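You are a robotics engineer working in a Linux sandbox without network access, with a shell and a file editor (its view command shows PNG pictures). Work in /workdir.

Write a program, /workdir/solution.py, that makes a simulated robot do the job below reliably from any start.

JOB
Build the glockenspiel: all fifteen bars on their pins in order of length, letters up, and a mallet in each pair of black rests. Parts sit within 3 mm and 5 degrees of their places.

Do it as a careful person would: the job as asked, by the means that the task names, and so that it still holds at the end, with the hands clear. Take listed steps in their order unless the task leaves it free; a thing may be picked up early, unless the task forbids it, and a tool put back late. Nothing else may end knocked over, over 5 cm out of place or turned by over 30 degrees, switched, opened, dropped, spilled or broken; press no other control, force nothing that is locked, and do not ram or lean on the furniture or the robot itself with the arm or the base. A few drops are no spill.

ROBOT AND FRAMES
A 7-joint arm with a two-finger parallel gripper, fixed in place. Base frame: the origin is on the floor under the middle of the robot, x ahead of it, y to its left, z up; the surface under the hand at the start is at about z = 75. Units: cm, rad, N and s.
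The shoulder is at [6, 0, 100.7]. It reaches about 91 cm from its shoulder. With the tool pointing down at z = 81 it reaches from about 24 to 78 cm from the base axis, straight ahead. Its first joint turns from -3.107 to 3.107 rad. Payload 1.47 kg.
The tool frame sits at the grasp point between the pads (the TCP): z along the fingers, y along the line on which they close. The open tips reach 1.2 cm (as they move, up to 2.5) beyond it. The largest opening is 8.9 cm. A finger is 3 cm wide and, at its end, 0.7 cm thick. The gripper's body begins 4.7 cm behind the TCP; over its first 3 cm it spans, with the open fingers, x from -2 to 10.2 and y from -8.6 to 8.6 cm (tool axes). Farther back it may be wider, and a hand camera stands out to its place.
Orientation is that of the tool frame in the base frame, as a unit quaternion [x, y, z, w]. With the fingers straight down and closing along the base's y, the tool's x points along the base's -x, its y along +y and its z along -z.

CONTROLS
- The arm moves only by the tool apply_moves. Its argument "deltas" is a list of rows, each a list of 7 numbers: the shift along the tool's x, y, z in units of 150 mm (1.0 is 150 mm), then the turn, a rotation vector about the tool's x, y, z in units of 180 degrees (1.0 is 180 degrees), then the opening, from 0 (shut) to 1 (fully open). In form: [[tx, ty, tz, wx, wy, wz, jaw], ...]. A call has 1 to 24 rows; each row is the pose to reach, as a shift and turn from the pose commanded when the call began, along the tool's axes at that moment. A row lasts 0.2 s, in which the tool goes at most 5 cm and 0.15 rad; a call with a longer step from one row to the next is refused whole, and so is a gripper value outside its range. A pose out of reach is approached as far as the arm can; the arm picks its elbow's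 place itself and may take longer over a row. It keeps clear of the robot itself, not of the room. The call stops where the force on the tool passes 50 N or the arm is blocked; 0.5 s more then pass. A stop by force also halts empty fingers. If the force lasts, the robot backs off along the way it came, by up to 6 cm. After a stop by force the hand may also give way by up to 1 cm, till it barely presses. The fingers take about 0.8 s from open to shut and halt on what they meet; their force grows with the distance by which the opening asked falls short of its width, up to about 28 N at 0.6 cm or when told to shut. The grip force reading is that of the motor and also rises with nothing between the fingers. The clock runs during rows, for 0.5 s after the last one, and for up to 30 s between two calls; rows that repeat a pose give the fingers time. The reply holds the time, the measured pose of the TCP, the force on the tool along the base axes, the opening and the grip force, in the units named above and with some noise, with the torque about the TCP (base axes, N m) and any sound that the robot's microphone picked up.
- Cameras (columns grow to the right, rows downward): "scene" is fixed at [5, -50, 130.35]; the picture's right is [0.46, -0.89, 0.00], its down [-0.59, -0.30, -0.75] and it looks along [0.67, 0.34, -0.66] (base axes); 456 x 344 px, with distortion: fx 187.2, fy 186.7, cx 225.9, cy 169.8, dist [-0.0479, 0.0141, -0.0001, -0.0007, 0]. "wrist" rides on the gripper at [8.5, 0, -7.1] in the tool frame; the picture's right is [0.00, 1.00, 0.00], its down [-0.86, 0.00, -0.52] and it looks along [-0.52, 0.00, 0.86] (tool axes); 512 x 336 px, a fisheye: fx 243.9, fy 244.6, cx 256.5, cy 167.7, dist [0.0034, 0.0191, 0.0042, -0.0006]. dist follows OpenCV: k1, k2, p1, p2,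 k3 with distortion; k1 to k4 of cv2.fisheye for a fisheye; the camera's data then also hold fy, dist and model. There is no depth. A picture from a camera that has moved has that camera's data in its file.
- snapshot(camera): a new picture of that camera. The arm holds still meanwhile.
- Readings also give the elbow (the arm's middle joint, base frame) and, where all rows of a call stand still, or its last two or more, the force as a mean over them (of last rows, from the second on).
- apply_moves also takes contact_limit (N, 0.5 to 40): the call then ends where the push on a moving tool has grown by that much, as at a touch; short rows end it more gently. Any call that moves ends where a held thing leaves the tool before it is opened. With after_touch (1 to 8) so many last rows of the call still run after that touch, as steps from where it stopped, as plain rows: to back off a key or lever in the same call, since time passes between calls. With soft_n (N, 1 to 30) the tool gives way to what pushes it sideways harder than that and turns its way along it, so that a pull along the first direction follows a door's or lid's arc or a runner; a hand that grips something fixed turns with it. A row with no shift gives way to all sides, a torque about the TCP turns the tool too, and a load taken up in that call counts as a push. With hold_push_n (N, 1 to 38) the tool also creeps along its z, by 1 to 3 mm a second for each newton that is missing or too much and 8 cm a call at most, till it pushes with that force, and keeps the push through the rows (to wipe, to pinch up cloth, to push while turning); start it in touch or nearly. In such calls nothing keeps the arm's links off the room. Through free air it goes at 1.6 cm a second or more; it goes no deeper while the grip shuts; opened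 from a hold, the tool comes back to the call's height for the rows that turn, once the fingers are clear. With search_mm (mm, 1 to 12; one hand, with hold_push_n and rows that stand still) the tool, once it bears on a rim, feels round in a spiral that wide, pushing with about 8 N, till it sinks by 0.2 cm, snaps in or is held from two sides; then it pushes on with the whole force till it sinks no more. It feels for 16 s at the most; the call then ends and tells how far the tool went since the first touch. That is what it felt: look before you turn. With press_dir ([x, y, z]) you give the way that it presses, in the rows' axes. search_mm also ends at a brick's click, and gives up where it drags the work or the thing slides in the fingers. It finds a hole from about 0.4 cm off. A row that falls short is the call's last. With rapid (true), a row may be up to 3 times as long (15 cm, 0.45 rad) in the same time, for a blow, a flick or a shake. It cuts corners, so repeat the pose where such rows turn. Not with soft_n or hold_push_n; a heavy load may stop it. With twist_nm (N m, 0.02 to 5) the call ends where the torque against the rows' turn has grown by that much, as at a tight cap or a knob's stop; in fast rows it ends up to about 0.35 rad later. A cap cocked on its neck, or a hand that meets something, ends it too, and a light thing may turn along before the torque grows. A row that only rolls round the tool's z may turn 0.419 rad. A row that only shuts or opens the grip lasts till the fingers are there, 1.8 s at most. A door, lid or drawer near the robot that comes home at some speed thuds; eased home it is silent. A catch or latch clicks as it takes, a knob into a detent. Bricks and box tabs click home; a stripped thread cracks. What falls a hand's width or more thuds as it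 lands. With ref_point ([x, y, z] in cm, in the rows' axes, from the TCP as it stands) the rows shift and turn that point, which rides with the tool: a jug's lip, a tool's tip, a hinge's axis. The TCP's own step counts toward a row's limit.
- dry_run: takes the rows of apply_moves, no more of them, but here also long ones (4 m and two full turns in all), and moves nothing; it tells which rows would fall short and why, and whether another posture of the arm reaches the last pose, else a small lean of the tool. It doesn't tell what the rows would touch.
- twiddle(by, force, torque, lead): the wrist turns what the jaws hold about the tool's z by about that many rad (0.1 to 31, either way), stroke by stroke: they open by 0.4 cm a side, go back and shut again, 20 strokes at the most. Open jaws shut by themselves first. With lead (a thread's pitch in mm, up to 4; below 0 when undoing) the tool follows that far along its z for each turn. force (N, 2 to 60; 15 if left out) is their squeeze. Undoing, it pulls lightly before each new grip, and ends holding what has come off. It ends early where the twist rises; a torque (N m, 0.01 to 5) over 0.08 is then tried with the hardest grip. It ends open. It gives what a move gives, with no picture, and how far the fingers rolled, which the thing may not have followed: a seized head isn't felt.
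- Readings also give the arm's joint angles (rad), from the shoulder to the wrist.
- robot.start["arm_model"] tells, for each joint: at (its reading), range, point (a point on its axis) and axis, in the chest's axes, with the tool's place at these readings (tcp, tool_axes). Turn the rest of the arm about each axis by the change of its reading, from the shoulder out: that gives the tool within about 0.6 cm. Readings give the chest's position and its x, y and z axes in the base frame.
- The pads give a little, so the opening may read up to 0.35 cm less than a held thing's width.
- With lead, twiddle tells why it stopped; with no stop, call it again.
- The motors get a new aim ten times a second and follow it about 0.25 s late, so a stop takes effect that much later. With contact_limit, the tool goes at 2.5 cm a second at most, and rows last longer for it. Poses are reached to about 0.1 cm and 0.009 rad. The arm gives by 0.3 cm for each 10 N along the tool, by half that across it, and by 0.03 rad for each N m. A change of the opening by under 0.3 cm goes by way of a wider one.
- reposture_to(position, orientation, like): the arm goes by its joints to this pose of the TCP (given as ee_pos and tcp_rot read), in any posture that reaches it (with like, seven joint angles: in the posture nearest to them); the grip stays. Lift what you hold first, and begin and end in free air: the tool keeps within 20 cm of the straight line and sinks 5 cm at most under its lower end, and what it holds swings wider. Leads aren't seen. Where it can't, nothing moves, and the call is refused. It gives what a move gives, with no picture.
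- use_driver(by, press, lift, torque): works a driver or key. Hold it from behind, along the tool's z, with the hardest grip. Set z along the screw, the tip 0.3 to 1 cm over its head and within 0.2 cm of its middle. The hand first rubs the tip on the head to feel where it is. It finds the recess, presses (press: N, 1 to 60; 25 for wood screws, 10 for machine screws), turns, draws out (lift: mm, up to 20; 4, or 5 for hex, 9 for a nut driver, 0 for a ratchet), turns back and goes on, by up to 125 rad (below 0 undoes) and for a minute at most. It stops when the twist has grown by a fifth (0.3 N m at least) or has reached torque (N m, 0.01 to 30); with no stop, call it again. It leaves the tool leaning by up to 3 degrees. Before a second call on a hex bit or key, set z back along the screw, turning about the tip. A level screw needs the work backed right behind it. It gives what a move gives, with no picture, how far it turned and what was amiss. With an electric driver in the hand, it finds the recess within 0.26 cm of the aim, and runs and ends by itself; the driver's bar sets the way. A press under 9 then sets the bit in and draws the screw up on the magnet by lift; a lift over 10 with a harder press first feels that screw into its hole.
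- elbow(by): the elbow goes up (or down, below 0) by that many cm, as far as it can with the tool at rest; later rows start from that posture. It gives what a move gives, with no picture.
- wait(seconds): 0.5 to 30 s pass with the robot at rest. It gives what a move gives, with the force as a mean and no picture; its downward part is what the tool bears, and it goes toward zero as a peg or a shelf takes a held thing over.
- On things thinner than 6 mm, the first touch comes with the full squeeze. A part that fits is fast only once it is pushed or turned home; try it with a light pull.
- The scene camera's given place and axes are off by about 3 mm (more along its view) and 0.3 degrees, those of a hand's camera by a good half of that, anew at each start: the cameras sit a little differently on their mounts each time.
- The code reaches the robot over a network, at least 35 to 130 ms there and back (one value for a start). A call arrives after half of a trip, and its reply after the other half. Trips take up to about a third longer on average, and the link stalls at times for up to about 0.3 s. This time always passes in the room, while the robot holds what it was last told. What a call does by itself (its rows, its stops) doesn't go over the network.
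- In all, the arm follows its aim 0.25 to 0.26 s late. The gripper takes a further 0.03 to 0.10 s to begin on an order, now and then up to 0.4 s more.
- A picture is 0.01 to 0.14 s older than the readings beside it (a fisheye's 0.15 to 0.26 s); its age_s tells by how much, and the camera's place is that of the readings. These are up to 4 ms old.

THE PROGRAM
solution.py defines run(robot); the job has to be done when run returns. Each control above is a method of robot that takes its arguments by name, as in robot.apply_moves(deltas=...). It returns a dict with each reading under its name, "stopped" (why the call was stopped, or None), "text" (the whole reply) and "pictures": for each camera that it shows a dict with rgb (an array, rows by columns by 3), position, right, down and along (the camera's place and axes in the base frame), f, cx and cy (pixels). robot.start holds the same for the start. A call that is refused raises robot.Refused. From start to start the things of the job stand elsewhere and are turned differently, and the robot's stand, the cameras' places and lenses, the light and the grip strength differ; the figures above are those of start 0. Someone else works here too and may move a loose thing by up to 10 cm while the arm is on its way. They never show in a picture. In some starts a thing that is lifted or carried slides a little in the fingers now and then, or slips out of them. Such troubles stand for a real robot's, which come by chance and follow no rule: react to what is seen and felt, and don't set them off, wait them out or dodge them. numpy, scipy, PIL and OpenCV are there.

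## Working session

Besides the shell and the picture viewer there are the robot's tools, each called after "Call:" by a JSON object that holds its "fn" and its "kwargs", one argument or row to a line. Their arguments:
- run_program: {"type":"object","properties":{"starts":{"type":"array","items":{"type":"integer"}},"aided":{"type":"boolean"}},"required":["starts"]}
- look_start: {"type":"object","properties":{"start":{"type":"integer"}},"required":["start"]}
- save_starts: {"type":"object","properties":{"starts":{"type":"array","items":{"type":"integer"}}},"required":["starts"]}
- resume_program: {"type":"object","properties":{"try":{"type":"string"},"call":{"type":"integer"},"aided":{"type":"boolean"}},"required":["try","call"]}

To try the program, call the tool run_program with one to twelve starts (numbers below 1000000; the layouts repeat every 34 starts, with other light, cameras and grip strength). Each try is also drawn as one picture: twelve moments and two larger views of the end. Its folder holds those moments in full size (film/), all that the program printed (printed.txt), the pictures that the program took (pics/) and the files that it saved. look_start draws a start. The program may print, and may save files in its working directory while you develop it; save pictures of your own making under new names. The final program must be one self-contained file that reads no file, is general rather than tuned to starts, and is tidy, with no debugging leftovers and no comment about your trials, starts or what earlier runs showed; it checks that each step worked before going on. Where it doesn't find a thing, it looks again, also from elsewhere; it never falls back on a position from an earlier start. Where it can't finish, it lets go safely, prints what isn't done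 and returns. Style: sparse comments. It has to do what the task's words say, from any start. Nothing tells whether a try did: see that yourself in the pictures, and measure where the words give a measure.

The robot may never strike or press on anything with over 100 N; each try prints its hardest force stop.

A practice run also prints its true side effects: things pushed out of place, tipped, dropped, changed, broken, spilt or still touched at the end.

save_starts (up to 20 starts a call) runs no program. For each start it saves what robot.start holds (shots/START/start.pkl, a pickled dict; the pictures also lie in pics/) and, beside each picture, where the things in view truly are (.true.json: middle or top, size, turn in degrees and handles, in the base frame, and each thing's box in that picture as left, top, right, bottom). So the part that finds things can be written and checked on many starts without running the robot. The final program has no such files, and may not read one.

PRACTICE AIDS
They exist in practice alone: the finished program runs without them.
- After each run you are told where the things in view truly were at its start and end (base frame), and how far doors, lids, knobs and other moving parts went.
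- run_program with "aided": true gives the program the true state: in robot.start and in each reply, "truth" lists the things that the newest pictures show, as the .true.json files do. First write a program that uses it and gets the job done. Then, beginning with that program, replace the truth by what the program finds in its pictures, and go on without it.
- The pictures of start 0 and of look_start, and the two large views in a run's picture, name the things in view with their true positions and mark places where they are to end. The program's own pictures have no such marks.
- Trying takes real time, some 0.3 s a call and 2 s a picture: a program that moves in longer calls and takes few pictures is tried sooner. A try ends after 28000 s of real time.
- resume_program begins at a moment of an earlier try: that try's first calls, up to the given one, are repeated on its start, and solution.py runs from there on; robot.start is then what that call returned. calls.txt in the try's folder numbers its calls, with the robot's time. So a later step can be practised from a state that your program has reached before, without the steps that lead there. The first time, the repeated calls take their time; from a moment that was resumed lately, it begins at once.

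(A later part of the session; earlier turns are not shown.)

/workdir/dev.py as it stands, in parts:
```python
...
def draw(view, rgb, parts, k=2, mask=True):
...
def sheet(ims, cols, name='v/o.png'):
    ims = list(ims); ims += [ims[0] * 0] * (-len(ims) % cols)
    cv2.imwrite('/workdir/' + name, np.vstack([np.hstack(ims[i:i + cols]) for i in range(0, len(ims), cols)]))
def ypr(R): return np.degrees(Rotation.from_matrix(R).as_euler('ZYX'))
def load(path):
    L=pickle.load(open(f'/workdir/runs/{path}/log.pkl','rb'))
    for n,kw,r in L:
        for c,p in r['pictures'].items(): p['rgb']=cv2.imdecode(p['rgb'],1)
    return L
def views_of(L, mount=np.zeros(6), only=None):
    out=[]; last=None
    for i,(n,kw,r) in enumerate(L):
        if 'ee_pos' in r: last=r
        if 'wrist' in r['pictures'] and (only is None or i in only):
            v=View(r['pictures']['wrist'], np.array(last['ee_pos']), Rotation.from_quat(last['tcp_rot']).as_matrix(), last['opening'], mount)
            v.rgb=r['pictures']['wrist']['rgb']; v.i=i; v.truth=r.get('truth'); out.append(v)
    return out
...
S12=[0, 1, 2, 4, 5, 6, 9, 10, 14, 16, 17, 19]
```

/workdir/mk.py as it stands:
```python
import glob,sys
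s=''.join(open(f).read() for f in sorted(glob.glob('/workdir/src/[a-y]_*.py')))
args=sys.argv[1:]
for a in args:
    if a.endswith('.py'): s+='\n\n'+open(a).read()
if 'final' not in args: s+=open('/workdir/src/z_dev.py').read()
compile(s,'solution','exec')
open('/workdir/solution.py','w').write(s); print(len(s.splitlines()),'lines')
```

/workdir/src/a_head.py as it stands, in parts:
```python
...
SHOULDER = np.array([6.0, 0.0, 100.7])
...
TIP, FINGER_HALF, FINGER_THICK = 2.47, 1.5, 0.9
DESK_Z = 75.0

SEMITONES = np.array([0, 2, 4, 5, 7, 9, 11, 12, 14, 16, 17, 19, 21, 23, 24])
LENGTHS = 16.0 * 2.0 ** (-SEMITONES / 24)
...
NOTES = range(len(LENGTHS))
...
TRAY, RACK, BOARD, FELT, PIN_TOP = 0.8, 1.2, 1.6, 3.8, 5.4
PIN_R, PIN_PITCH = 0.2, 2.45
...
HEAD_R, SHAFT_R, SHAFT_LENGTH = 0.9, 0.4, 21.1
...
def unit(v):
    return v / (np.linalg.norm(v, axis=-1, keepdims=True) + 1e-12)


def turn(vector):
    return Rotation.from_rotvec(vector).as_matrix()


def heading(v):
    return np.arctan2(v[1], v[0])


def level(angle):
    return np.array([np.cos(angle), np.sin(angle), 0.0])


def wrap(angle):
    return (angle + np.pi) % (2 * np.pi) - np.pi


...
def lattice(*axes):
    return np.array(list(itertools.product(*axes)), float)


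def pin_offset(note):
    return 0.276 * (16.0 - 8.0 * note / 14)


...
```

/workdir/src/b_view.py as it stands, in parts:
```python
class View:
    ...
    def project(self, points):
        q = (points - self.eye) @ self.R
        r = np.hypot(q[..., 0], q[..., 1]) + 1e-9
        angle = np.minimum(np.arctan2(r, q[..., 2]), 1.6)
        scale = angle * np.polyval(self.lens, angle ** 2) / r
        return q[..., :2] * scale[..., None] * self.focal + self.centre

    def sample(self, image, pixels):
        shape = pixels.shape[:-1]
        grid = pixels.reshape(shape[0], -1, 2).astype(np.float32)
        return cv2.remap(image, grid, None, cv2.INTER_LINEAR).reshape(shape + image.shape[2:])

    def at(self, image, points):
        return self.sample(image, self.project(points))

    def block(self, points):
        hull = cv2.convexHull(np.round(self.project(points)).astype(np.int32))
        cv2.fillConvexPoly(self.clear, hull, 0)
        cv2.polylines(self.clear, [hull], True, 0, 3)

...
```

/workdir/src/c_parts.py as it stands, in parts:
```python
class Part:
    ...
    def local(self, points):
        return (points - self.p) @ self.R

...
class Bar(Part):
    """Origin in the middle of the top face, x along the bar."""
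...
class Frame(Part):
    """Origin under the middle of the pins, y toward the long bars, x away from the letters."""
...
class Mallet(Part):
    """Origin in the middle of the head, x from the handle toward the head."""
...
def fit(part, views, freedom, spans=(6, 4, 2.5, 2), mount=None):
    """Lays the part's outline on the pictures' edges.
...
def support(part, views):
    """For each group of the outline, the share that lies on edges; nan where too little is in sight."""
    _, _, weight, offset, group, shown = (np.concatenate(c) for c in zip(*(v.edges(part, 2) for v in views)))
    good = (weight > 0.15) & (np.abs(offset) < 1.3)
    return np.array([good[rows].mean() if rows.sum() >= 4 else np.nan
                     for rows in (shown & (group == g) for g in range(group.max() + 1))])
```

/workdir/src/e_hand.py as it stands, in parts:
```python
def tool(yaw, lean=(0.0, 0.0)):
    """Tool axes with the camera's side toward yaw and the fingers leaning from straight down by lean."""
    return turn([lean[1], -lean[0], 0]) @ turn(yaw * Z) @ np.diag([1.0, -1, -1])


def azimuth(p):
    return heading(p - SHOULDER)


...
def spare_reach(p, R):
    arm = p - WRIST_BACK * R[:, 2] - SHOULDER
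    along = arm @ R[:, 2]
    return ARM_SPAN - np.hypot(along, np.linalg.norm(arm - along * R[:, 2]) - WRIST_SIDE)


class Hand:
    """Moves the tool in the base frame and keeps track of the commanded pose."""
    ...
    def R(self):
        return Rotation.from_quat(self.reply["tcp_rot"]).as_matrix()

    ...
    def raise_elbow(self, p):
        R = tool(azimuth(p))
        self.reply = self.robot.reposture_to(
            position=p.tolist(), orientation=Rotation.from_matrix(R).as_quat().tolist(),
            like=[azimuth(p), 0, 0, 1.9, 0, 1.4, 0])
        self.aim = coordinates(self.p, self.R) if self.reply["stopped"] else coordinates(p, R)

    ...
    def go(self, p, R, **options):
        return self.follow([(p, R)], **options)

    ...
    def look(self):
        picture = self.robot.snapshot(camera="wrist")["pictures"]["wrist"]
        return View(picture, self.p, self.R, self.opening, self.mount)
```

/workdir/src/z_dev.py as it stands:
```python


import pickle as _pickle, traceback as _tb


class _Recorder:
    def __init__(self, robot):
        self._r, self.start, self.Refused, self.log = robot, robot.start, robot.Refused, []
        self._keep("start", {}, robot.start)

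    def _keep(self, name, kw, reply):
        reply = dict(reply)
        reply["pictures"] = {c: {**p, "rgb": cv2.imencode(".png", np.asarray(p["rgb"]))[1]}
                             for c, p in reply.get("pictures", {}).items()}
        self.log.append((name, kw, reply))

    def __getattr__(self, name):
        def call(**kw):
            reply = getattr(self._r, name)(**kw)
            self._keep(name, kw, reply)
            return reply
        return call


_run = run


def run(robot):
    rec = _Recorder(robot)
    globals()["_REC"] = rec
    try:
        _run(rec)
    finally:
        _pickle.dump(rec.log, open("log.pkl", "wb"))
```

View /workdir/v/o.png

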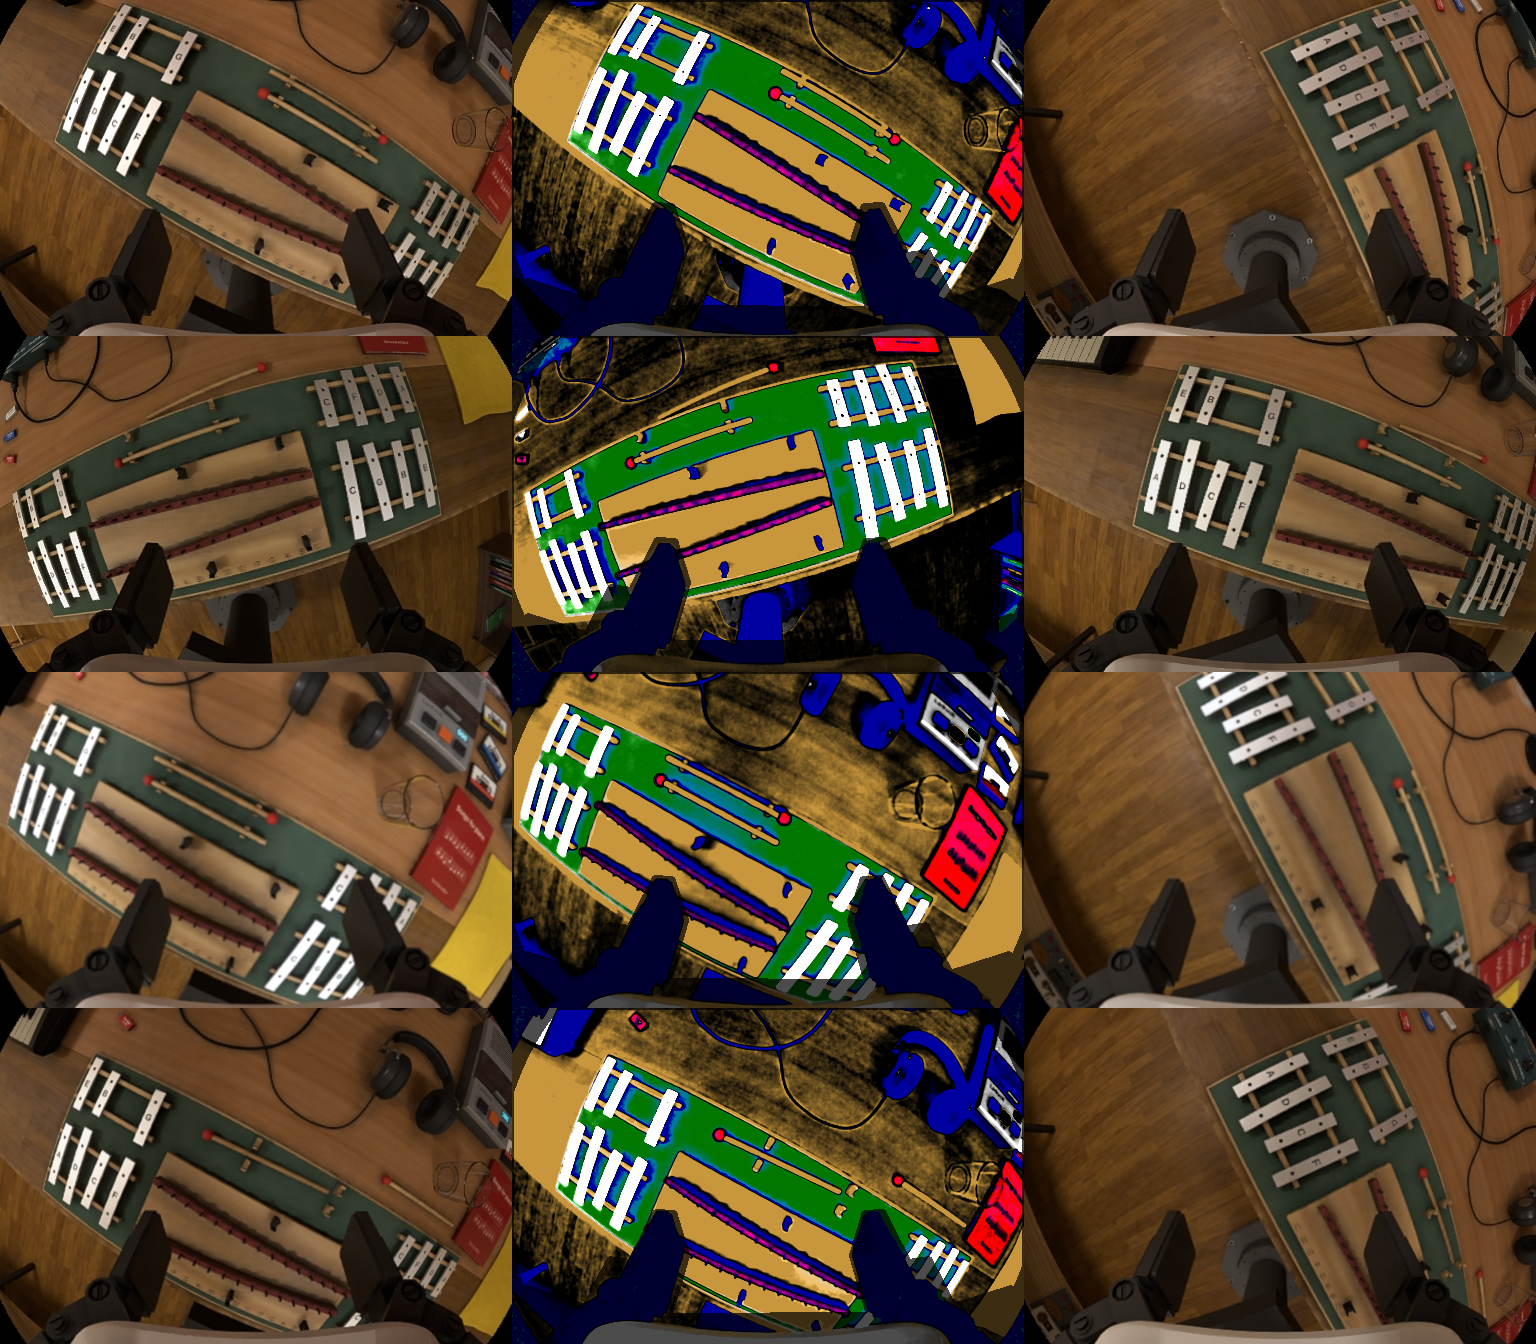

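```bash
cd /workdir && cat > src/d_find.py <<'EOF'


def ground(centre, half, z, cell):
    """A square grid of points on a level plane; rows run along y, columns along x."""
    steps = np.arange(-half, half + cell / 2, cell)
    x, y = np.meshgrid(centre[0] + steps, centre[1] + steps)
    return np.dstack([x, y, np.full_like(x, z)])


def blend(views, image, points):
    """The mean of image(view) at the points, with the nearer views counting for more."""
    total, weights = 0, 1e-9
    for view in views:
        pixels = view.project(points)
        weight = view.sample(view.clear, pixels) * (30 / np.linalg.norm(points - view.eye, axis=-1)) ** 3
        total, weights = total + weight * view.sample(image(view), pixels), weights + weight
    return (total / weights).astype(np.float32)


def at_height(eye, point, z):
    """Where the line of sight to the point passes through the heights z."""
    return eye + (point - eye) * ((np.asarray(z) - eye[2]) / (point[2] - eye[2]))[..., None]


def axes_along(direction):
    x = unit(direction)
    y = unit(np.cross(Z, x))
    return np.stack([x, y, np.cross(x, y)], axis=-1)


def find_frame(views, centre, half, yaws):
    """Matches the board, its rails and the mat around it; gives the score and the rough pose."""
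    base, cell = DESK_Z + TRAY, 0.5
    layers = [(lambda v: v.wood, BOARD), (lambda v: np.maximum(v.felt, v.black) - v.wood, FELT),
              (lambda v: v.mat - v.wood, 0.5), (lambda v: v.black, FELT)]
    maps = [blend(views, image, ground(centre, half + 23, base + z, cell)) for image, z in layers]
    best = (-1, None)
    for yaw in yaws:
        x, y, _ = np.moveaxis(ground(0 * X, 23, 0, cell) @ turn(yaw * Z), 2, 0)
        edge = np.maximum(np.abs(x + 0.5) - 9.5, np.abs(y) - 19.5)
        rail = np.abs(np.abs(x) - pin_offset(7 - y / PIN_PITCH))
        rest = np.min([np.hypot(x - p[0], y - p[1]) for p in Frame.RESTS], axis=0)
        zones = [(edge < -0.3) & (rail > 1.8), (edge < -0.5) & (rail < 0.6), (edge > 0.4) & (edge < 1.4), rest < 0.7]
        score = sum(share * cv2.matchTemplate(m, np.float32(zone / zone.sum()), cv2.TM_CCORR)
                    for m, zone, share in zip(maps, zones, (0.3, 0.3, 0.25, 0.15)))
        if score.max() > best[0]:
            place = ground(centre, half, base, cell).reshape(-1, 3)[score.argmax()]
            best = (score.max(), Frame(place, turn(yaw * Z)))
    return best


def metal_strips(view, known):
    """The two ends of each strip of metal in the picture that is about as long as a bar."""
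    grid = ground(view.eye, 1.3 * (view.eye[2] - DESK_Z), DESK_Z + 2.5, 0.15)
    fresh = view.metal * view.clear
    for bar in known:
        cv2.fillConvexPoly(fresh, view.hull(bar.hull(0.15)), 0)
    contours, _ = cv2.findContours(np.uint8(view.at(fresh, grid) > 0.5), cv2.RETR_EXTERNAL, cv2.CHAIN_APPROX_NONE)
    steps = np.arange(-190, 191)[:, None] * 0.1
    for contour in contours:
        corners = cv2.approxPolyDP(contour, 2.0, True)[:, 0]
        corners = grid[corners[:, 1], corners[:, 0]]
        for a, b in zip(corners, np.roll(corners, -1, axis=0)):
            if np.linalg.norm(b - a) < 2.5:
                continue
            along = unit(b - a)
            inward = np.cross(along, Z)
            line = (a + b) / 2 + inward + steps * along
            metal = view.at(view.metal, np.array([line - 0.6 * inward, line + 0.6 * inward])).max(axis=0) > 0.5
            metal[[0, -1]] = False
            ends = line[[190 - np.argmin(metal[190::-1]), 190 + np.argmin(metal[190:])]]
            if 7 < np.linalg.norm(ends[1] - ends[0]) < 21 and view.at(view.clear, ends).min() > 0.9:
                yield ends


def raise_bar(ends, eye, views):
    """Of the bars that look like this strip from eye, the one that suits all the views best."""
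    heights = DESK_Z + np.arange(0.5, 8.5, 0.4)
    pairs = lattice(heights, heights)
    a, b = at_height(eye, ends[0], pairs[:, 0]), at_height(eye, ends[1], pairs[:, 1])
    length, axes = np.linalg.norm(b - a, axis=1), axes_along(b - a)
    rim = [(s, side, 0, side) for s in np.linspace(-0.9, 0.9, 8) for side in (-1, 1)]
    rim = np.array(rim + [(side, s, side, 0) for s in (-0.6, -0.2, 0.2, 0.6) for side in (-1, 1)])
    x, y = axes[:, None, :, 0], axes[:, None, :, 1]
    points = (a + b)[:, None] / 2 + rim[:, :1] * (b - a)[:, None] / 2 + rim[:, 1:2] * y
    outward = rim[:, 2:3] * x + rim[:, 3:] * y
    score = -0.02 * np.abs(pairs[:, 0] - pairs[:, 1]) - (length < 7.3) - (length > 16.8)
    for gap in (0.2, 0.45):
        inside, outside = (blend(views, lambda v: v.metal, points + side * gap * outward) for side in (-1, 1))
        score = score + (inside - outside).mean(axis=1) / 2
    k = score.argmax()
    return Bar((a[k] + b[k]) / 2, axes[k], np.interp(-length[k], -LENGTHS, NOTES))


def near(part, views, limit=1.5):
    """The views that have the part well in sight."""
    return [v for v in views if v.at(v.clear, part.hull()).mean() > 0.3
            and np.linalg.norm(part.p - v.eye) < limit * (v.eye[2] - part.p[2])]


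def is_bar(bar, views):
    shares = support(bar, views)
    return shares[0] > 0.45 and np.nanmean(shares[1:]) > 0.55 and -0.7 < bar.note < 14.7


def find_bars(views, known=()):
    found = []
    for view in views:
        for ends in metal_strips(view, known):
            if any(np.abs(bar.local(at_height(view.eye, ends.mean(axis=0), bar.p[2])))[:2].max() < 1.2
                   for bar in found):
                continue
            bar = raise_bar(ends, view.eye, views)
            seen = near(bar, views)
            if seen:
                bar = fit(bar, seen, [1, 1, 0.7, 0.05, 0.1, 0.1, 1.5])
                if is_bar(bar, seen) and all(np.linalg.norm(bar.p - other.p) > 1 for other in [*found, *known]):
                    found.append(bar)
    return found
EOF
python - <<'EOF'
import re
p='/workdir/src/b_view.py'; s=open(p).read()
s=s.replace('''    def block(self, points):
        hull = cv2.convexHull(np.round(self.project(points)).astype(np.int32))
        cv2.fillConvexPoly''','''    def hull(self, points):
        return cv2.convexHull(np.round(self.project(points)).astype(np.int32))

    def block(self, points):
        hull = self.hull(points)
        cv2.fillConvexPoly''')
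open(p,'w').write(s)
EOF
cat > t7.py <<'EOF'
from dev import *
import time
for s in S12:
    L=load(f'008_start{s}'); V=views_of(L)
    T={}
    for v in V:
        for t in v.truth: T[(t['name'],tuple(t['size']))]=t
    fr=[t for t in T.values() if 'frame' in t['name']][0]
    t0=time.time(); sc,F=find_frame(V,np.array([35,15.]),55,np.radians(np.arange(0,360,4))); t1=time.time()
    yaw=np.radians(fr['yaw']+90); tp=np.array(fr['centre'])+0.5*level(yaw)
    B=find_bars(V); t2=time.time()
    TB=sorted([t for t in T.values() if 'bar' in t['name']],key=lambda t:-t['size'][1])
    e=[]
    for b in B:
        k=np.argmin([np.linalg.norm(b.p-t['centre']) for t in TB]); e.append(np.r_[b.p-TB[k]['centre']-[0,0,.3],b.note-k,k])
    e=np.array(e)
    print(s,round(sc,2),(F.p-tp)[:2],np.degrees(wrap(heading(F.R[:,0])-yaw)).round(1),round(t1-t0,1),round(t2-t1,1),len(B),len(TB),sorted(set(range(15))-set(e[:,4].astype(int))),np.abs(e[:,:4]).max(0))
EOF
python t7.py
```

```text
0 0.65 [0.2 0. ] 0.0 0.5 0.7 15 15 [] [1.905 2.02  5.041 2.836]
1 0.67 [-0.154 -0.154] -1.0 0.5 0.7 16 15 [] [2.201 1.345 4.934 3.023]
2 0.59 [0.2 0. ] 0.0 0.4 1.1 13 15 [0, 2, 4, 6, 9, 13] [33.873  1.205  2.161  9.073]
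4 0.52 [0.2 0.5] 0.0 0.4 1.4 15 15 [2, 4, 6, 9, 12] [30.6    1.577  4.209  8.106]
5 0.63 [0.2 0. ] 0.0 0.4 0.7 14 15 [0, 2, 4, 6] [31.746  0.545  2.865  9.832]
6 0.62 [0.2 0. ] 0.0 0.4 0.7 12 15 [0, 2, 4, 6, 9] [32.679  2.012  2.965  8.698]
9 0.6 [-0.001 -0.274] 1.0 0.4 0.9 15 15 [2] [0.218 1.537 4.97  1.249]
10 0.51 [0.2 0.5] 0.0 0.4 1.1 15 15 [2, 4] [30.751  5.551  5.613  8.781]
14 0.57 [0.2 0. ] 0.0 0.4 0.7 15 15 [0] [31.154  0.581  2.602  9.069]
16 0.64 [0.2 0. ] 0.0 0.4 1.0 14 15 [9] [0.171 0.356 0.608 0.129]
17 0.62 [0.2 0. ] 0.0 0.4 1.0 13 15 [0, 2, 9, 13] [30.644  1.074  3.061  8.783]
19 0.64 [0.2 0. ] 0.0 0.4 0.9 14 15 [9] [0.212 0.207 0.347 0.843]built:431: RuntimeWarning: Mean of empty slice
```

```bash
cd /workdir && cat > t8.py <<'EOF'
from dev import *
ims=[]
for s in (0,4):
    L=load(f'008_start{s}'); V=views_of(L)
    B=find_bars(V)
    for b in B:
        seen=near(b,V)
        print(s,b.p,ypr(b.R),round(b.note,2),[v.i for v in seen],support(b,seen))
    ims+=[draw(v,v.rgb,B,k=1.5) for v in V[:2]]
sheet(ims,2)
EOF
python t8.py
```

```text
0 [58.619 43.096 77.687] [3.099 0.483 0.42 ] 10.84 [5, 7] [1. 1. 1. 1.]
0 [44.135 43.088 77.712] [177.93    0.066  -0.686] 3.02 [5, 7] [1. 1. 1. 1.]
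0 [58.662 -7.    77.368] [178.398   1.737   1.473] 13.85 [0, 3, 5] [0.972 1.    1.    0.972]
0 [44.122 -7.026 77.313] [177.532  -0.178  -0.177] -0.09 [0, 3] [0.944 1.    1.    0.979]
0 [ 58.663 -12.132  77.333] [178.592   0.224   2.01 ] 9.85 [0, 3, 5] [1. 1. 1. 1.]
0 [ 44.108 -12.153  77.31 ] [ 3.323 -0.448  0.319] 3.87 [0, 3] [1. 1. 1. 1.]
0 [ 58.699 -17.297  77.168] [ 2.364 -1.076 -0.224] 7.81 [0, 3] [1. 1. 1. 1.]
0 [ 44.12  -17.354  77.304] [179.871   0.136   0.173] 5.92 [0, 3] [0.918 1.    1.    1.   ]
0 [ 58.704 -22.408  77.282] [ 1.575 -1.627  0.283] 11.84 [0, 3] [1. 1. 1. 1.]
0 [ 42.195 -20.28   82.541] [-0.176  0.914  2.659] 4.84 [0] [1. 1. 1. 1.]
0 [58.614 58.342 77.756] [-179.987    0.161   -1.348] 8.98 [5, 7] [1. 1. 1. 1.]
0 [58.602 53.262 77.753] [-0.575  0.629  0.744] 12.89 [5, 7] [1. 1. 1. 1.]
0 [44.129 53.247 77.757] [ 2.05  -0.049  1.07 ] 1.03 [5, 7] [1. 1. 1. 1.]
0 [44.138 58.332 77.755] [-178.954   -0.035   -1.081] 5.0 [5, 7] [1. 1. 1. 1.]
0 [44.134 48.163 77.743] [176.988   0.112  -0.604] 7.02 [5, 7] [1. 1. 1. 1.]
4 [34.261 58.753 77.422] [ 0.776 -0.067  1.33 ] 4.89 [0, 5, 7] [0.667 0.667 0.667 0.667]
4 [49.743 53.866 75.319] [178.859  -0.638  -1.019] 11.88 [0, 5, 7] [0.75  0.667 0.667 0.792]
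4 [34.219 53.633 77.409] [ 1.729 -0.164  1.204] 0.94 [0, 5, 7] [0.667 0.667 0.667 0.681]
4 [34.273 53.891 75.431] [-178.481    0.124   -1.382] 0.06 [0, 5, 7] [0.704 0.667 0.667 0.833]
4 [34.286 48.542 75.29 ] [176.739   0.462  -0.692] 5.72 [0, 5, 7] [0.731 0.667 0.667 0.806]
4 [48.794 43.362 77.425] [-177.221   -0.284   -0.61 ] 11.19 [0, 5, 7] [0.667 1.    0.429 0.653]
4 [34.088 43.137 75.702] [177.545   4.589  -0.2  ] 2.19 [0, 5, 7] [0.676 0.619 0.667 0.722]
4 [48.314 -6.772 77.23 ] [-3.2    1.271 -1.143] 11.11 [3, 5] [0.925 0.857 1.    0.667]
4 [34.616 -6.722 77.78 ] [176.833  -0.388   0.181] 0.03 [3] [ 1.  1. nan  1.]
4 [ 49.973 -11.164  81.411] [177.157  -2.209  -1.498] 12.1 [3, 5] [0.695 0.786 1.    0.694]
4 [ 50.    -15.623  81.709] [ 2.249 -0.566  2.018] 10.6 [3] [1. 1. 1. 1.]
4 [ 79.2   -11.029  81.482] [85.249  7.533  0.104] 1.89 [3] [1.    1.    1.    0.118]
4 [48.837 53.492 77.636] [-2.413 -3.144  1.245] 12.39 [0, 5, 7] [0.657 0.667 0.667 0.528]
4 [34.2   48.514 77.424] [-3.202  0.147  0.688] 6.87 [0, 5, 7] [0.667 0.667 0.667 0.694]
4 [34.178 43.413 77.388] [-2.199 -0.025  0.447] 2.87 [0, 5, 7] [0.667 0.714 0.667 0.667]
```

View /workdir/v/o.png

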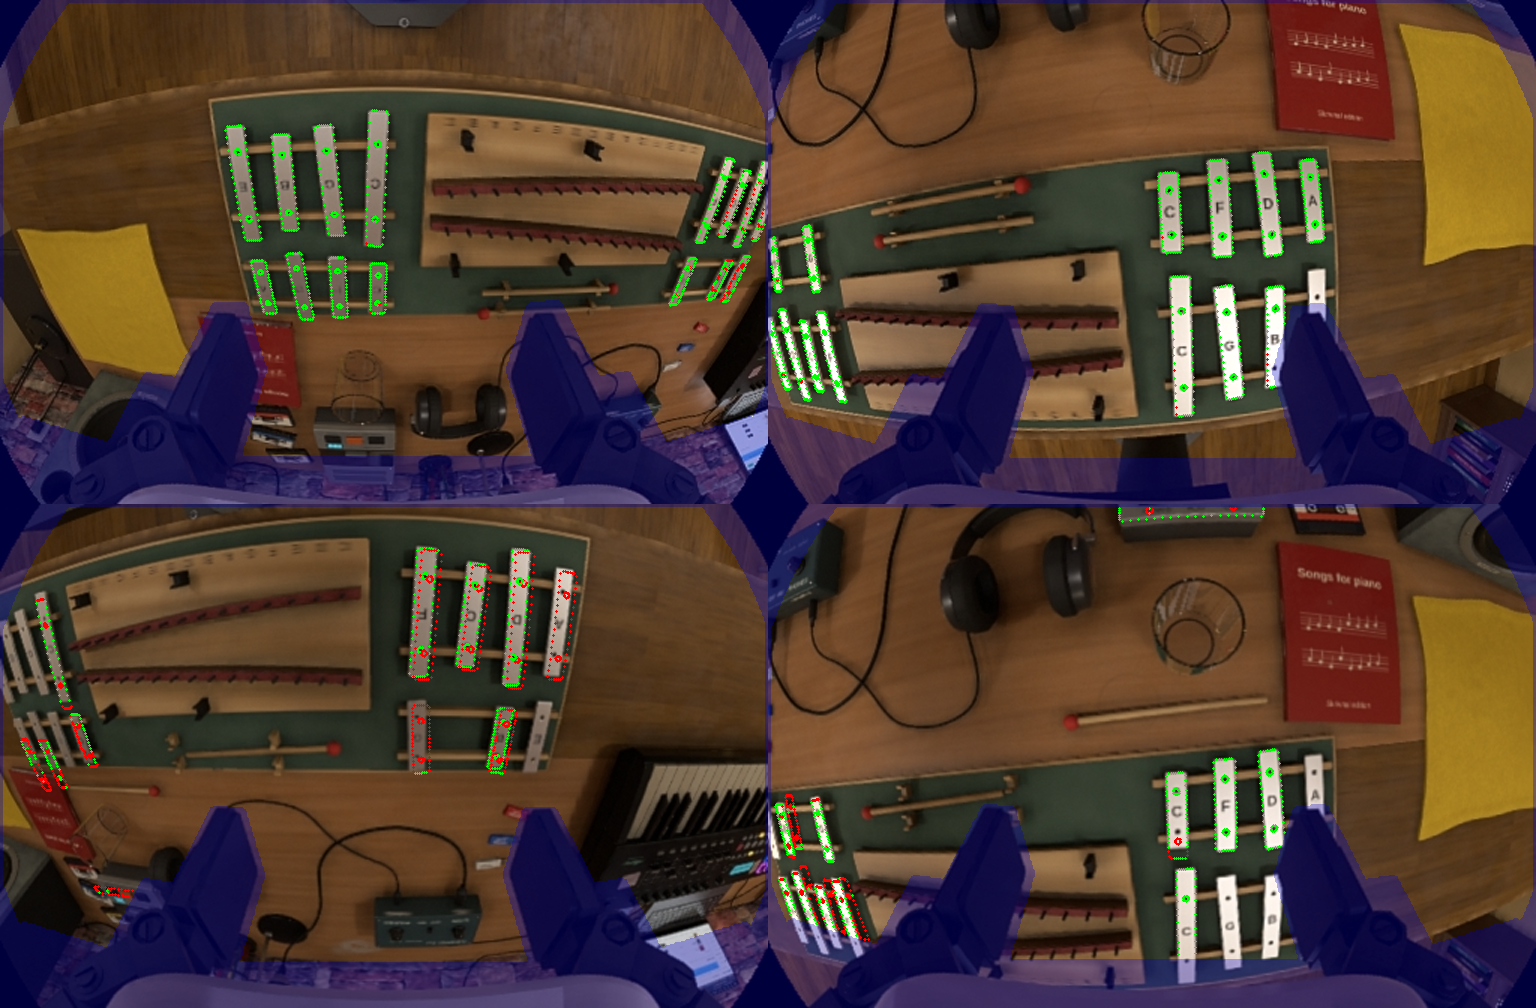

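```bash
cd /workdir && python - <<'EOF'
p='/workdir/src/d_find.py'; s=open(p).read()
s=s.replace('''    score = -0.02 * np.abs(pairs[:, 0] - pairs[:, 1]) - (length < 7.3) - (length > 16.8)
''','''    score = -0.01 * np.abs(pairs - DESK_Z - 2.5).sum(axis=1) - (length < 7.3) - (length > 16.8)
''')
s=s.replace('''    shares = support(bar, views)
    return shares[0] > 0.45 and np.nanmean(shares[1:]) > 0.55 and -0.7 < bar.note < 14.7
''','''    sides, *ends, holes = support(bar, views)
    return sides > 0.45 and holes > 0.45 and np.nansum(ends) > 0.7 and -0.7 < bar.note < 14.7
''')
s+='''

def red_balls(view):
    grid = ground(view.eye, 1.3 * (view.eye[2] - DESK_Z), DESK_Z + 2, 0.15)
    _, _, stats, centres = cv2.connectedComponentsWithStats(np.uint8(view.at(view.red * view.clear, grid) > 0.4))
    for (_, _, width, height, area), centre in zip(stats, centres):
        if 50 < area < 330 and area > 0.5 * max(width, height) ** 2:
            yield grid[0, 0] + 0.15 * np.r_[centre, 0]


def raise_mallet(ball, eye, views):
    """Finds the head's height, and from there the direction of a pale ridge as long as a shaft."""
    heads = at_height(eye, ball, DESK_Z + np.arange(0.7, 8.5, 0.15))
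    ring = np.array([level(a) for a in np.arange(8) * np.pi / 4])
    inside, outside = (blend(views, lambda v: v.red, heads[:, None] + r * ring) for r in (0.7, 1.3))
    head = heads[((inside - outside).mean(axis=1) - 0.01 * heads[:, 2]).argmax()]
    rises = (head[2] - DESK_Z - np.arange(0.4, 7, 0.6)) / SHAFT_LENGTH
    axes = axes_along(np.array([level(a) + rise * Z for a, rise in lattice(np.radians(np.arange(360)), rises)]))
    shafts = head - np.linspace(2, SHAFT_LENGTH - 0.7, 20)[:, None] * axes[:, None, :, 0]
    middle, left, right = (blend(views, lambda v: v.straw, shafts + s * axes[:, None, :, 1]) for s in (0, -0.7, 0.7))
    ridge = np.clip(middle - np.maximum(left, right), -3, 15)
    return Mallet(head, axes[ridge.mean(axis=1).argmax()])


def is_mallet(mallet, views):
    head, shaft = support(mallet, views)
    return head > 0.55 and shaft > 0.45


def find_mallets(views):
    found = []
    for view in views:
        for ball in red_balls(view):
            if any(np.linalg.norm(at_height(view.eye, ball, m.p[2]) - m.p) < 1.2 for m in found):
                continue
            seen = [v for v in views if np.linalg.norm(ball - v.eye) < 1.7 * (v.eye[2] - ball[2])]
            mallet = raise_mallet(ball, view.eye, seen or [view])
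            seen = near(mallet, views)
            if seen:
                mallet = fit(mallet, seen, [1, 1, 0.5, 0, 0.04, 0.05, 0], spans=(4, 2.5, 2))
                if is_mallet(mallet, seen) and all(np.linalg.norm(mallet.p - m.p) > 1.2 for m in found):
                    found.append(mallet)
    return found
'''
open(p,'w').write(s)
p='/workdir/src/a_head.py'; s=open(p).read()
s=s.replace("DESK_Z = 75.0\n","CAMERA = np.array([8.5, 0.0, -7.1])\nDESK_Z = 75.0\n")
open(p,'w').write(s)
EOF
cat > x2.py <<'EOF'
def run(robot):
    h = Hand(robot)
    h.raise_elbow(np.array([46, -4, 104.]))
    def view_from(eye, yaw, lean):
        R = tool(yaw, lean[:2])
        p = eye - R @ CAMERA
        while spare_reach(p, R) < 1.5:
            p = p - level(azimuth(p))
        h.go(p, R, settle=2)
        print(np.round(p), h.reply['joint angles'], h.reply['stopped'])
        return h.look()
    V = [view_from(np.r_[SHOULDER[:2], 112] + 54 * level(az), az, 0.4 * level(az)) for az in (0.0, 0.8)]
    sc, F = find_frame(V, np.array([30, 10.]), 60, np.radians(np.arange(0, 360, 4)))
    F = fit(F, V, [1, 1, 0, 0, 0, 0.05, 0])
    out = F.R[:, 0] * np.sign(F.R[:, 0] @ (F.p - SHOULDER))
    yaw, side = heading(out), np.cross(Z, out)
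    C = []
    for place, spin, tilt in ((9, 0, 0.35), (6, np.pi / 2, 0), (-6, -np.pi / 2, 0), (-9, 0, -0.3), (0, -np.pi / 2, 0.4)):
        R = tool(yaw + spin, tilt * level(yaw + spin)[:2])
        h.go(F.p + place * side + 11.5 * Z, R, settle=2)
        print(h.reply['joint angles'], h.reply['stopped'])
        C.append(h.look())
    F = fit(F, C, [1, 1, 0.3, 0, 0, 0.1, 0], spans=(12, 8, 6, 4, 2.5, 2), mount=h.mount)
    print(sc, F.p, np.degrees(heading(F.R[:, 0])), h.mount.round(3), support(F, C))
    for x, y in ((3, -34), (18, -16), (18, 12), (3, 34)):
        view_from(F.p + x * out + y * side + 29 * Z, yaw, 0.3 * out)
EOF
python mk.py x2.py
```

```text
640 lines
```

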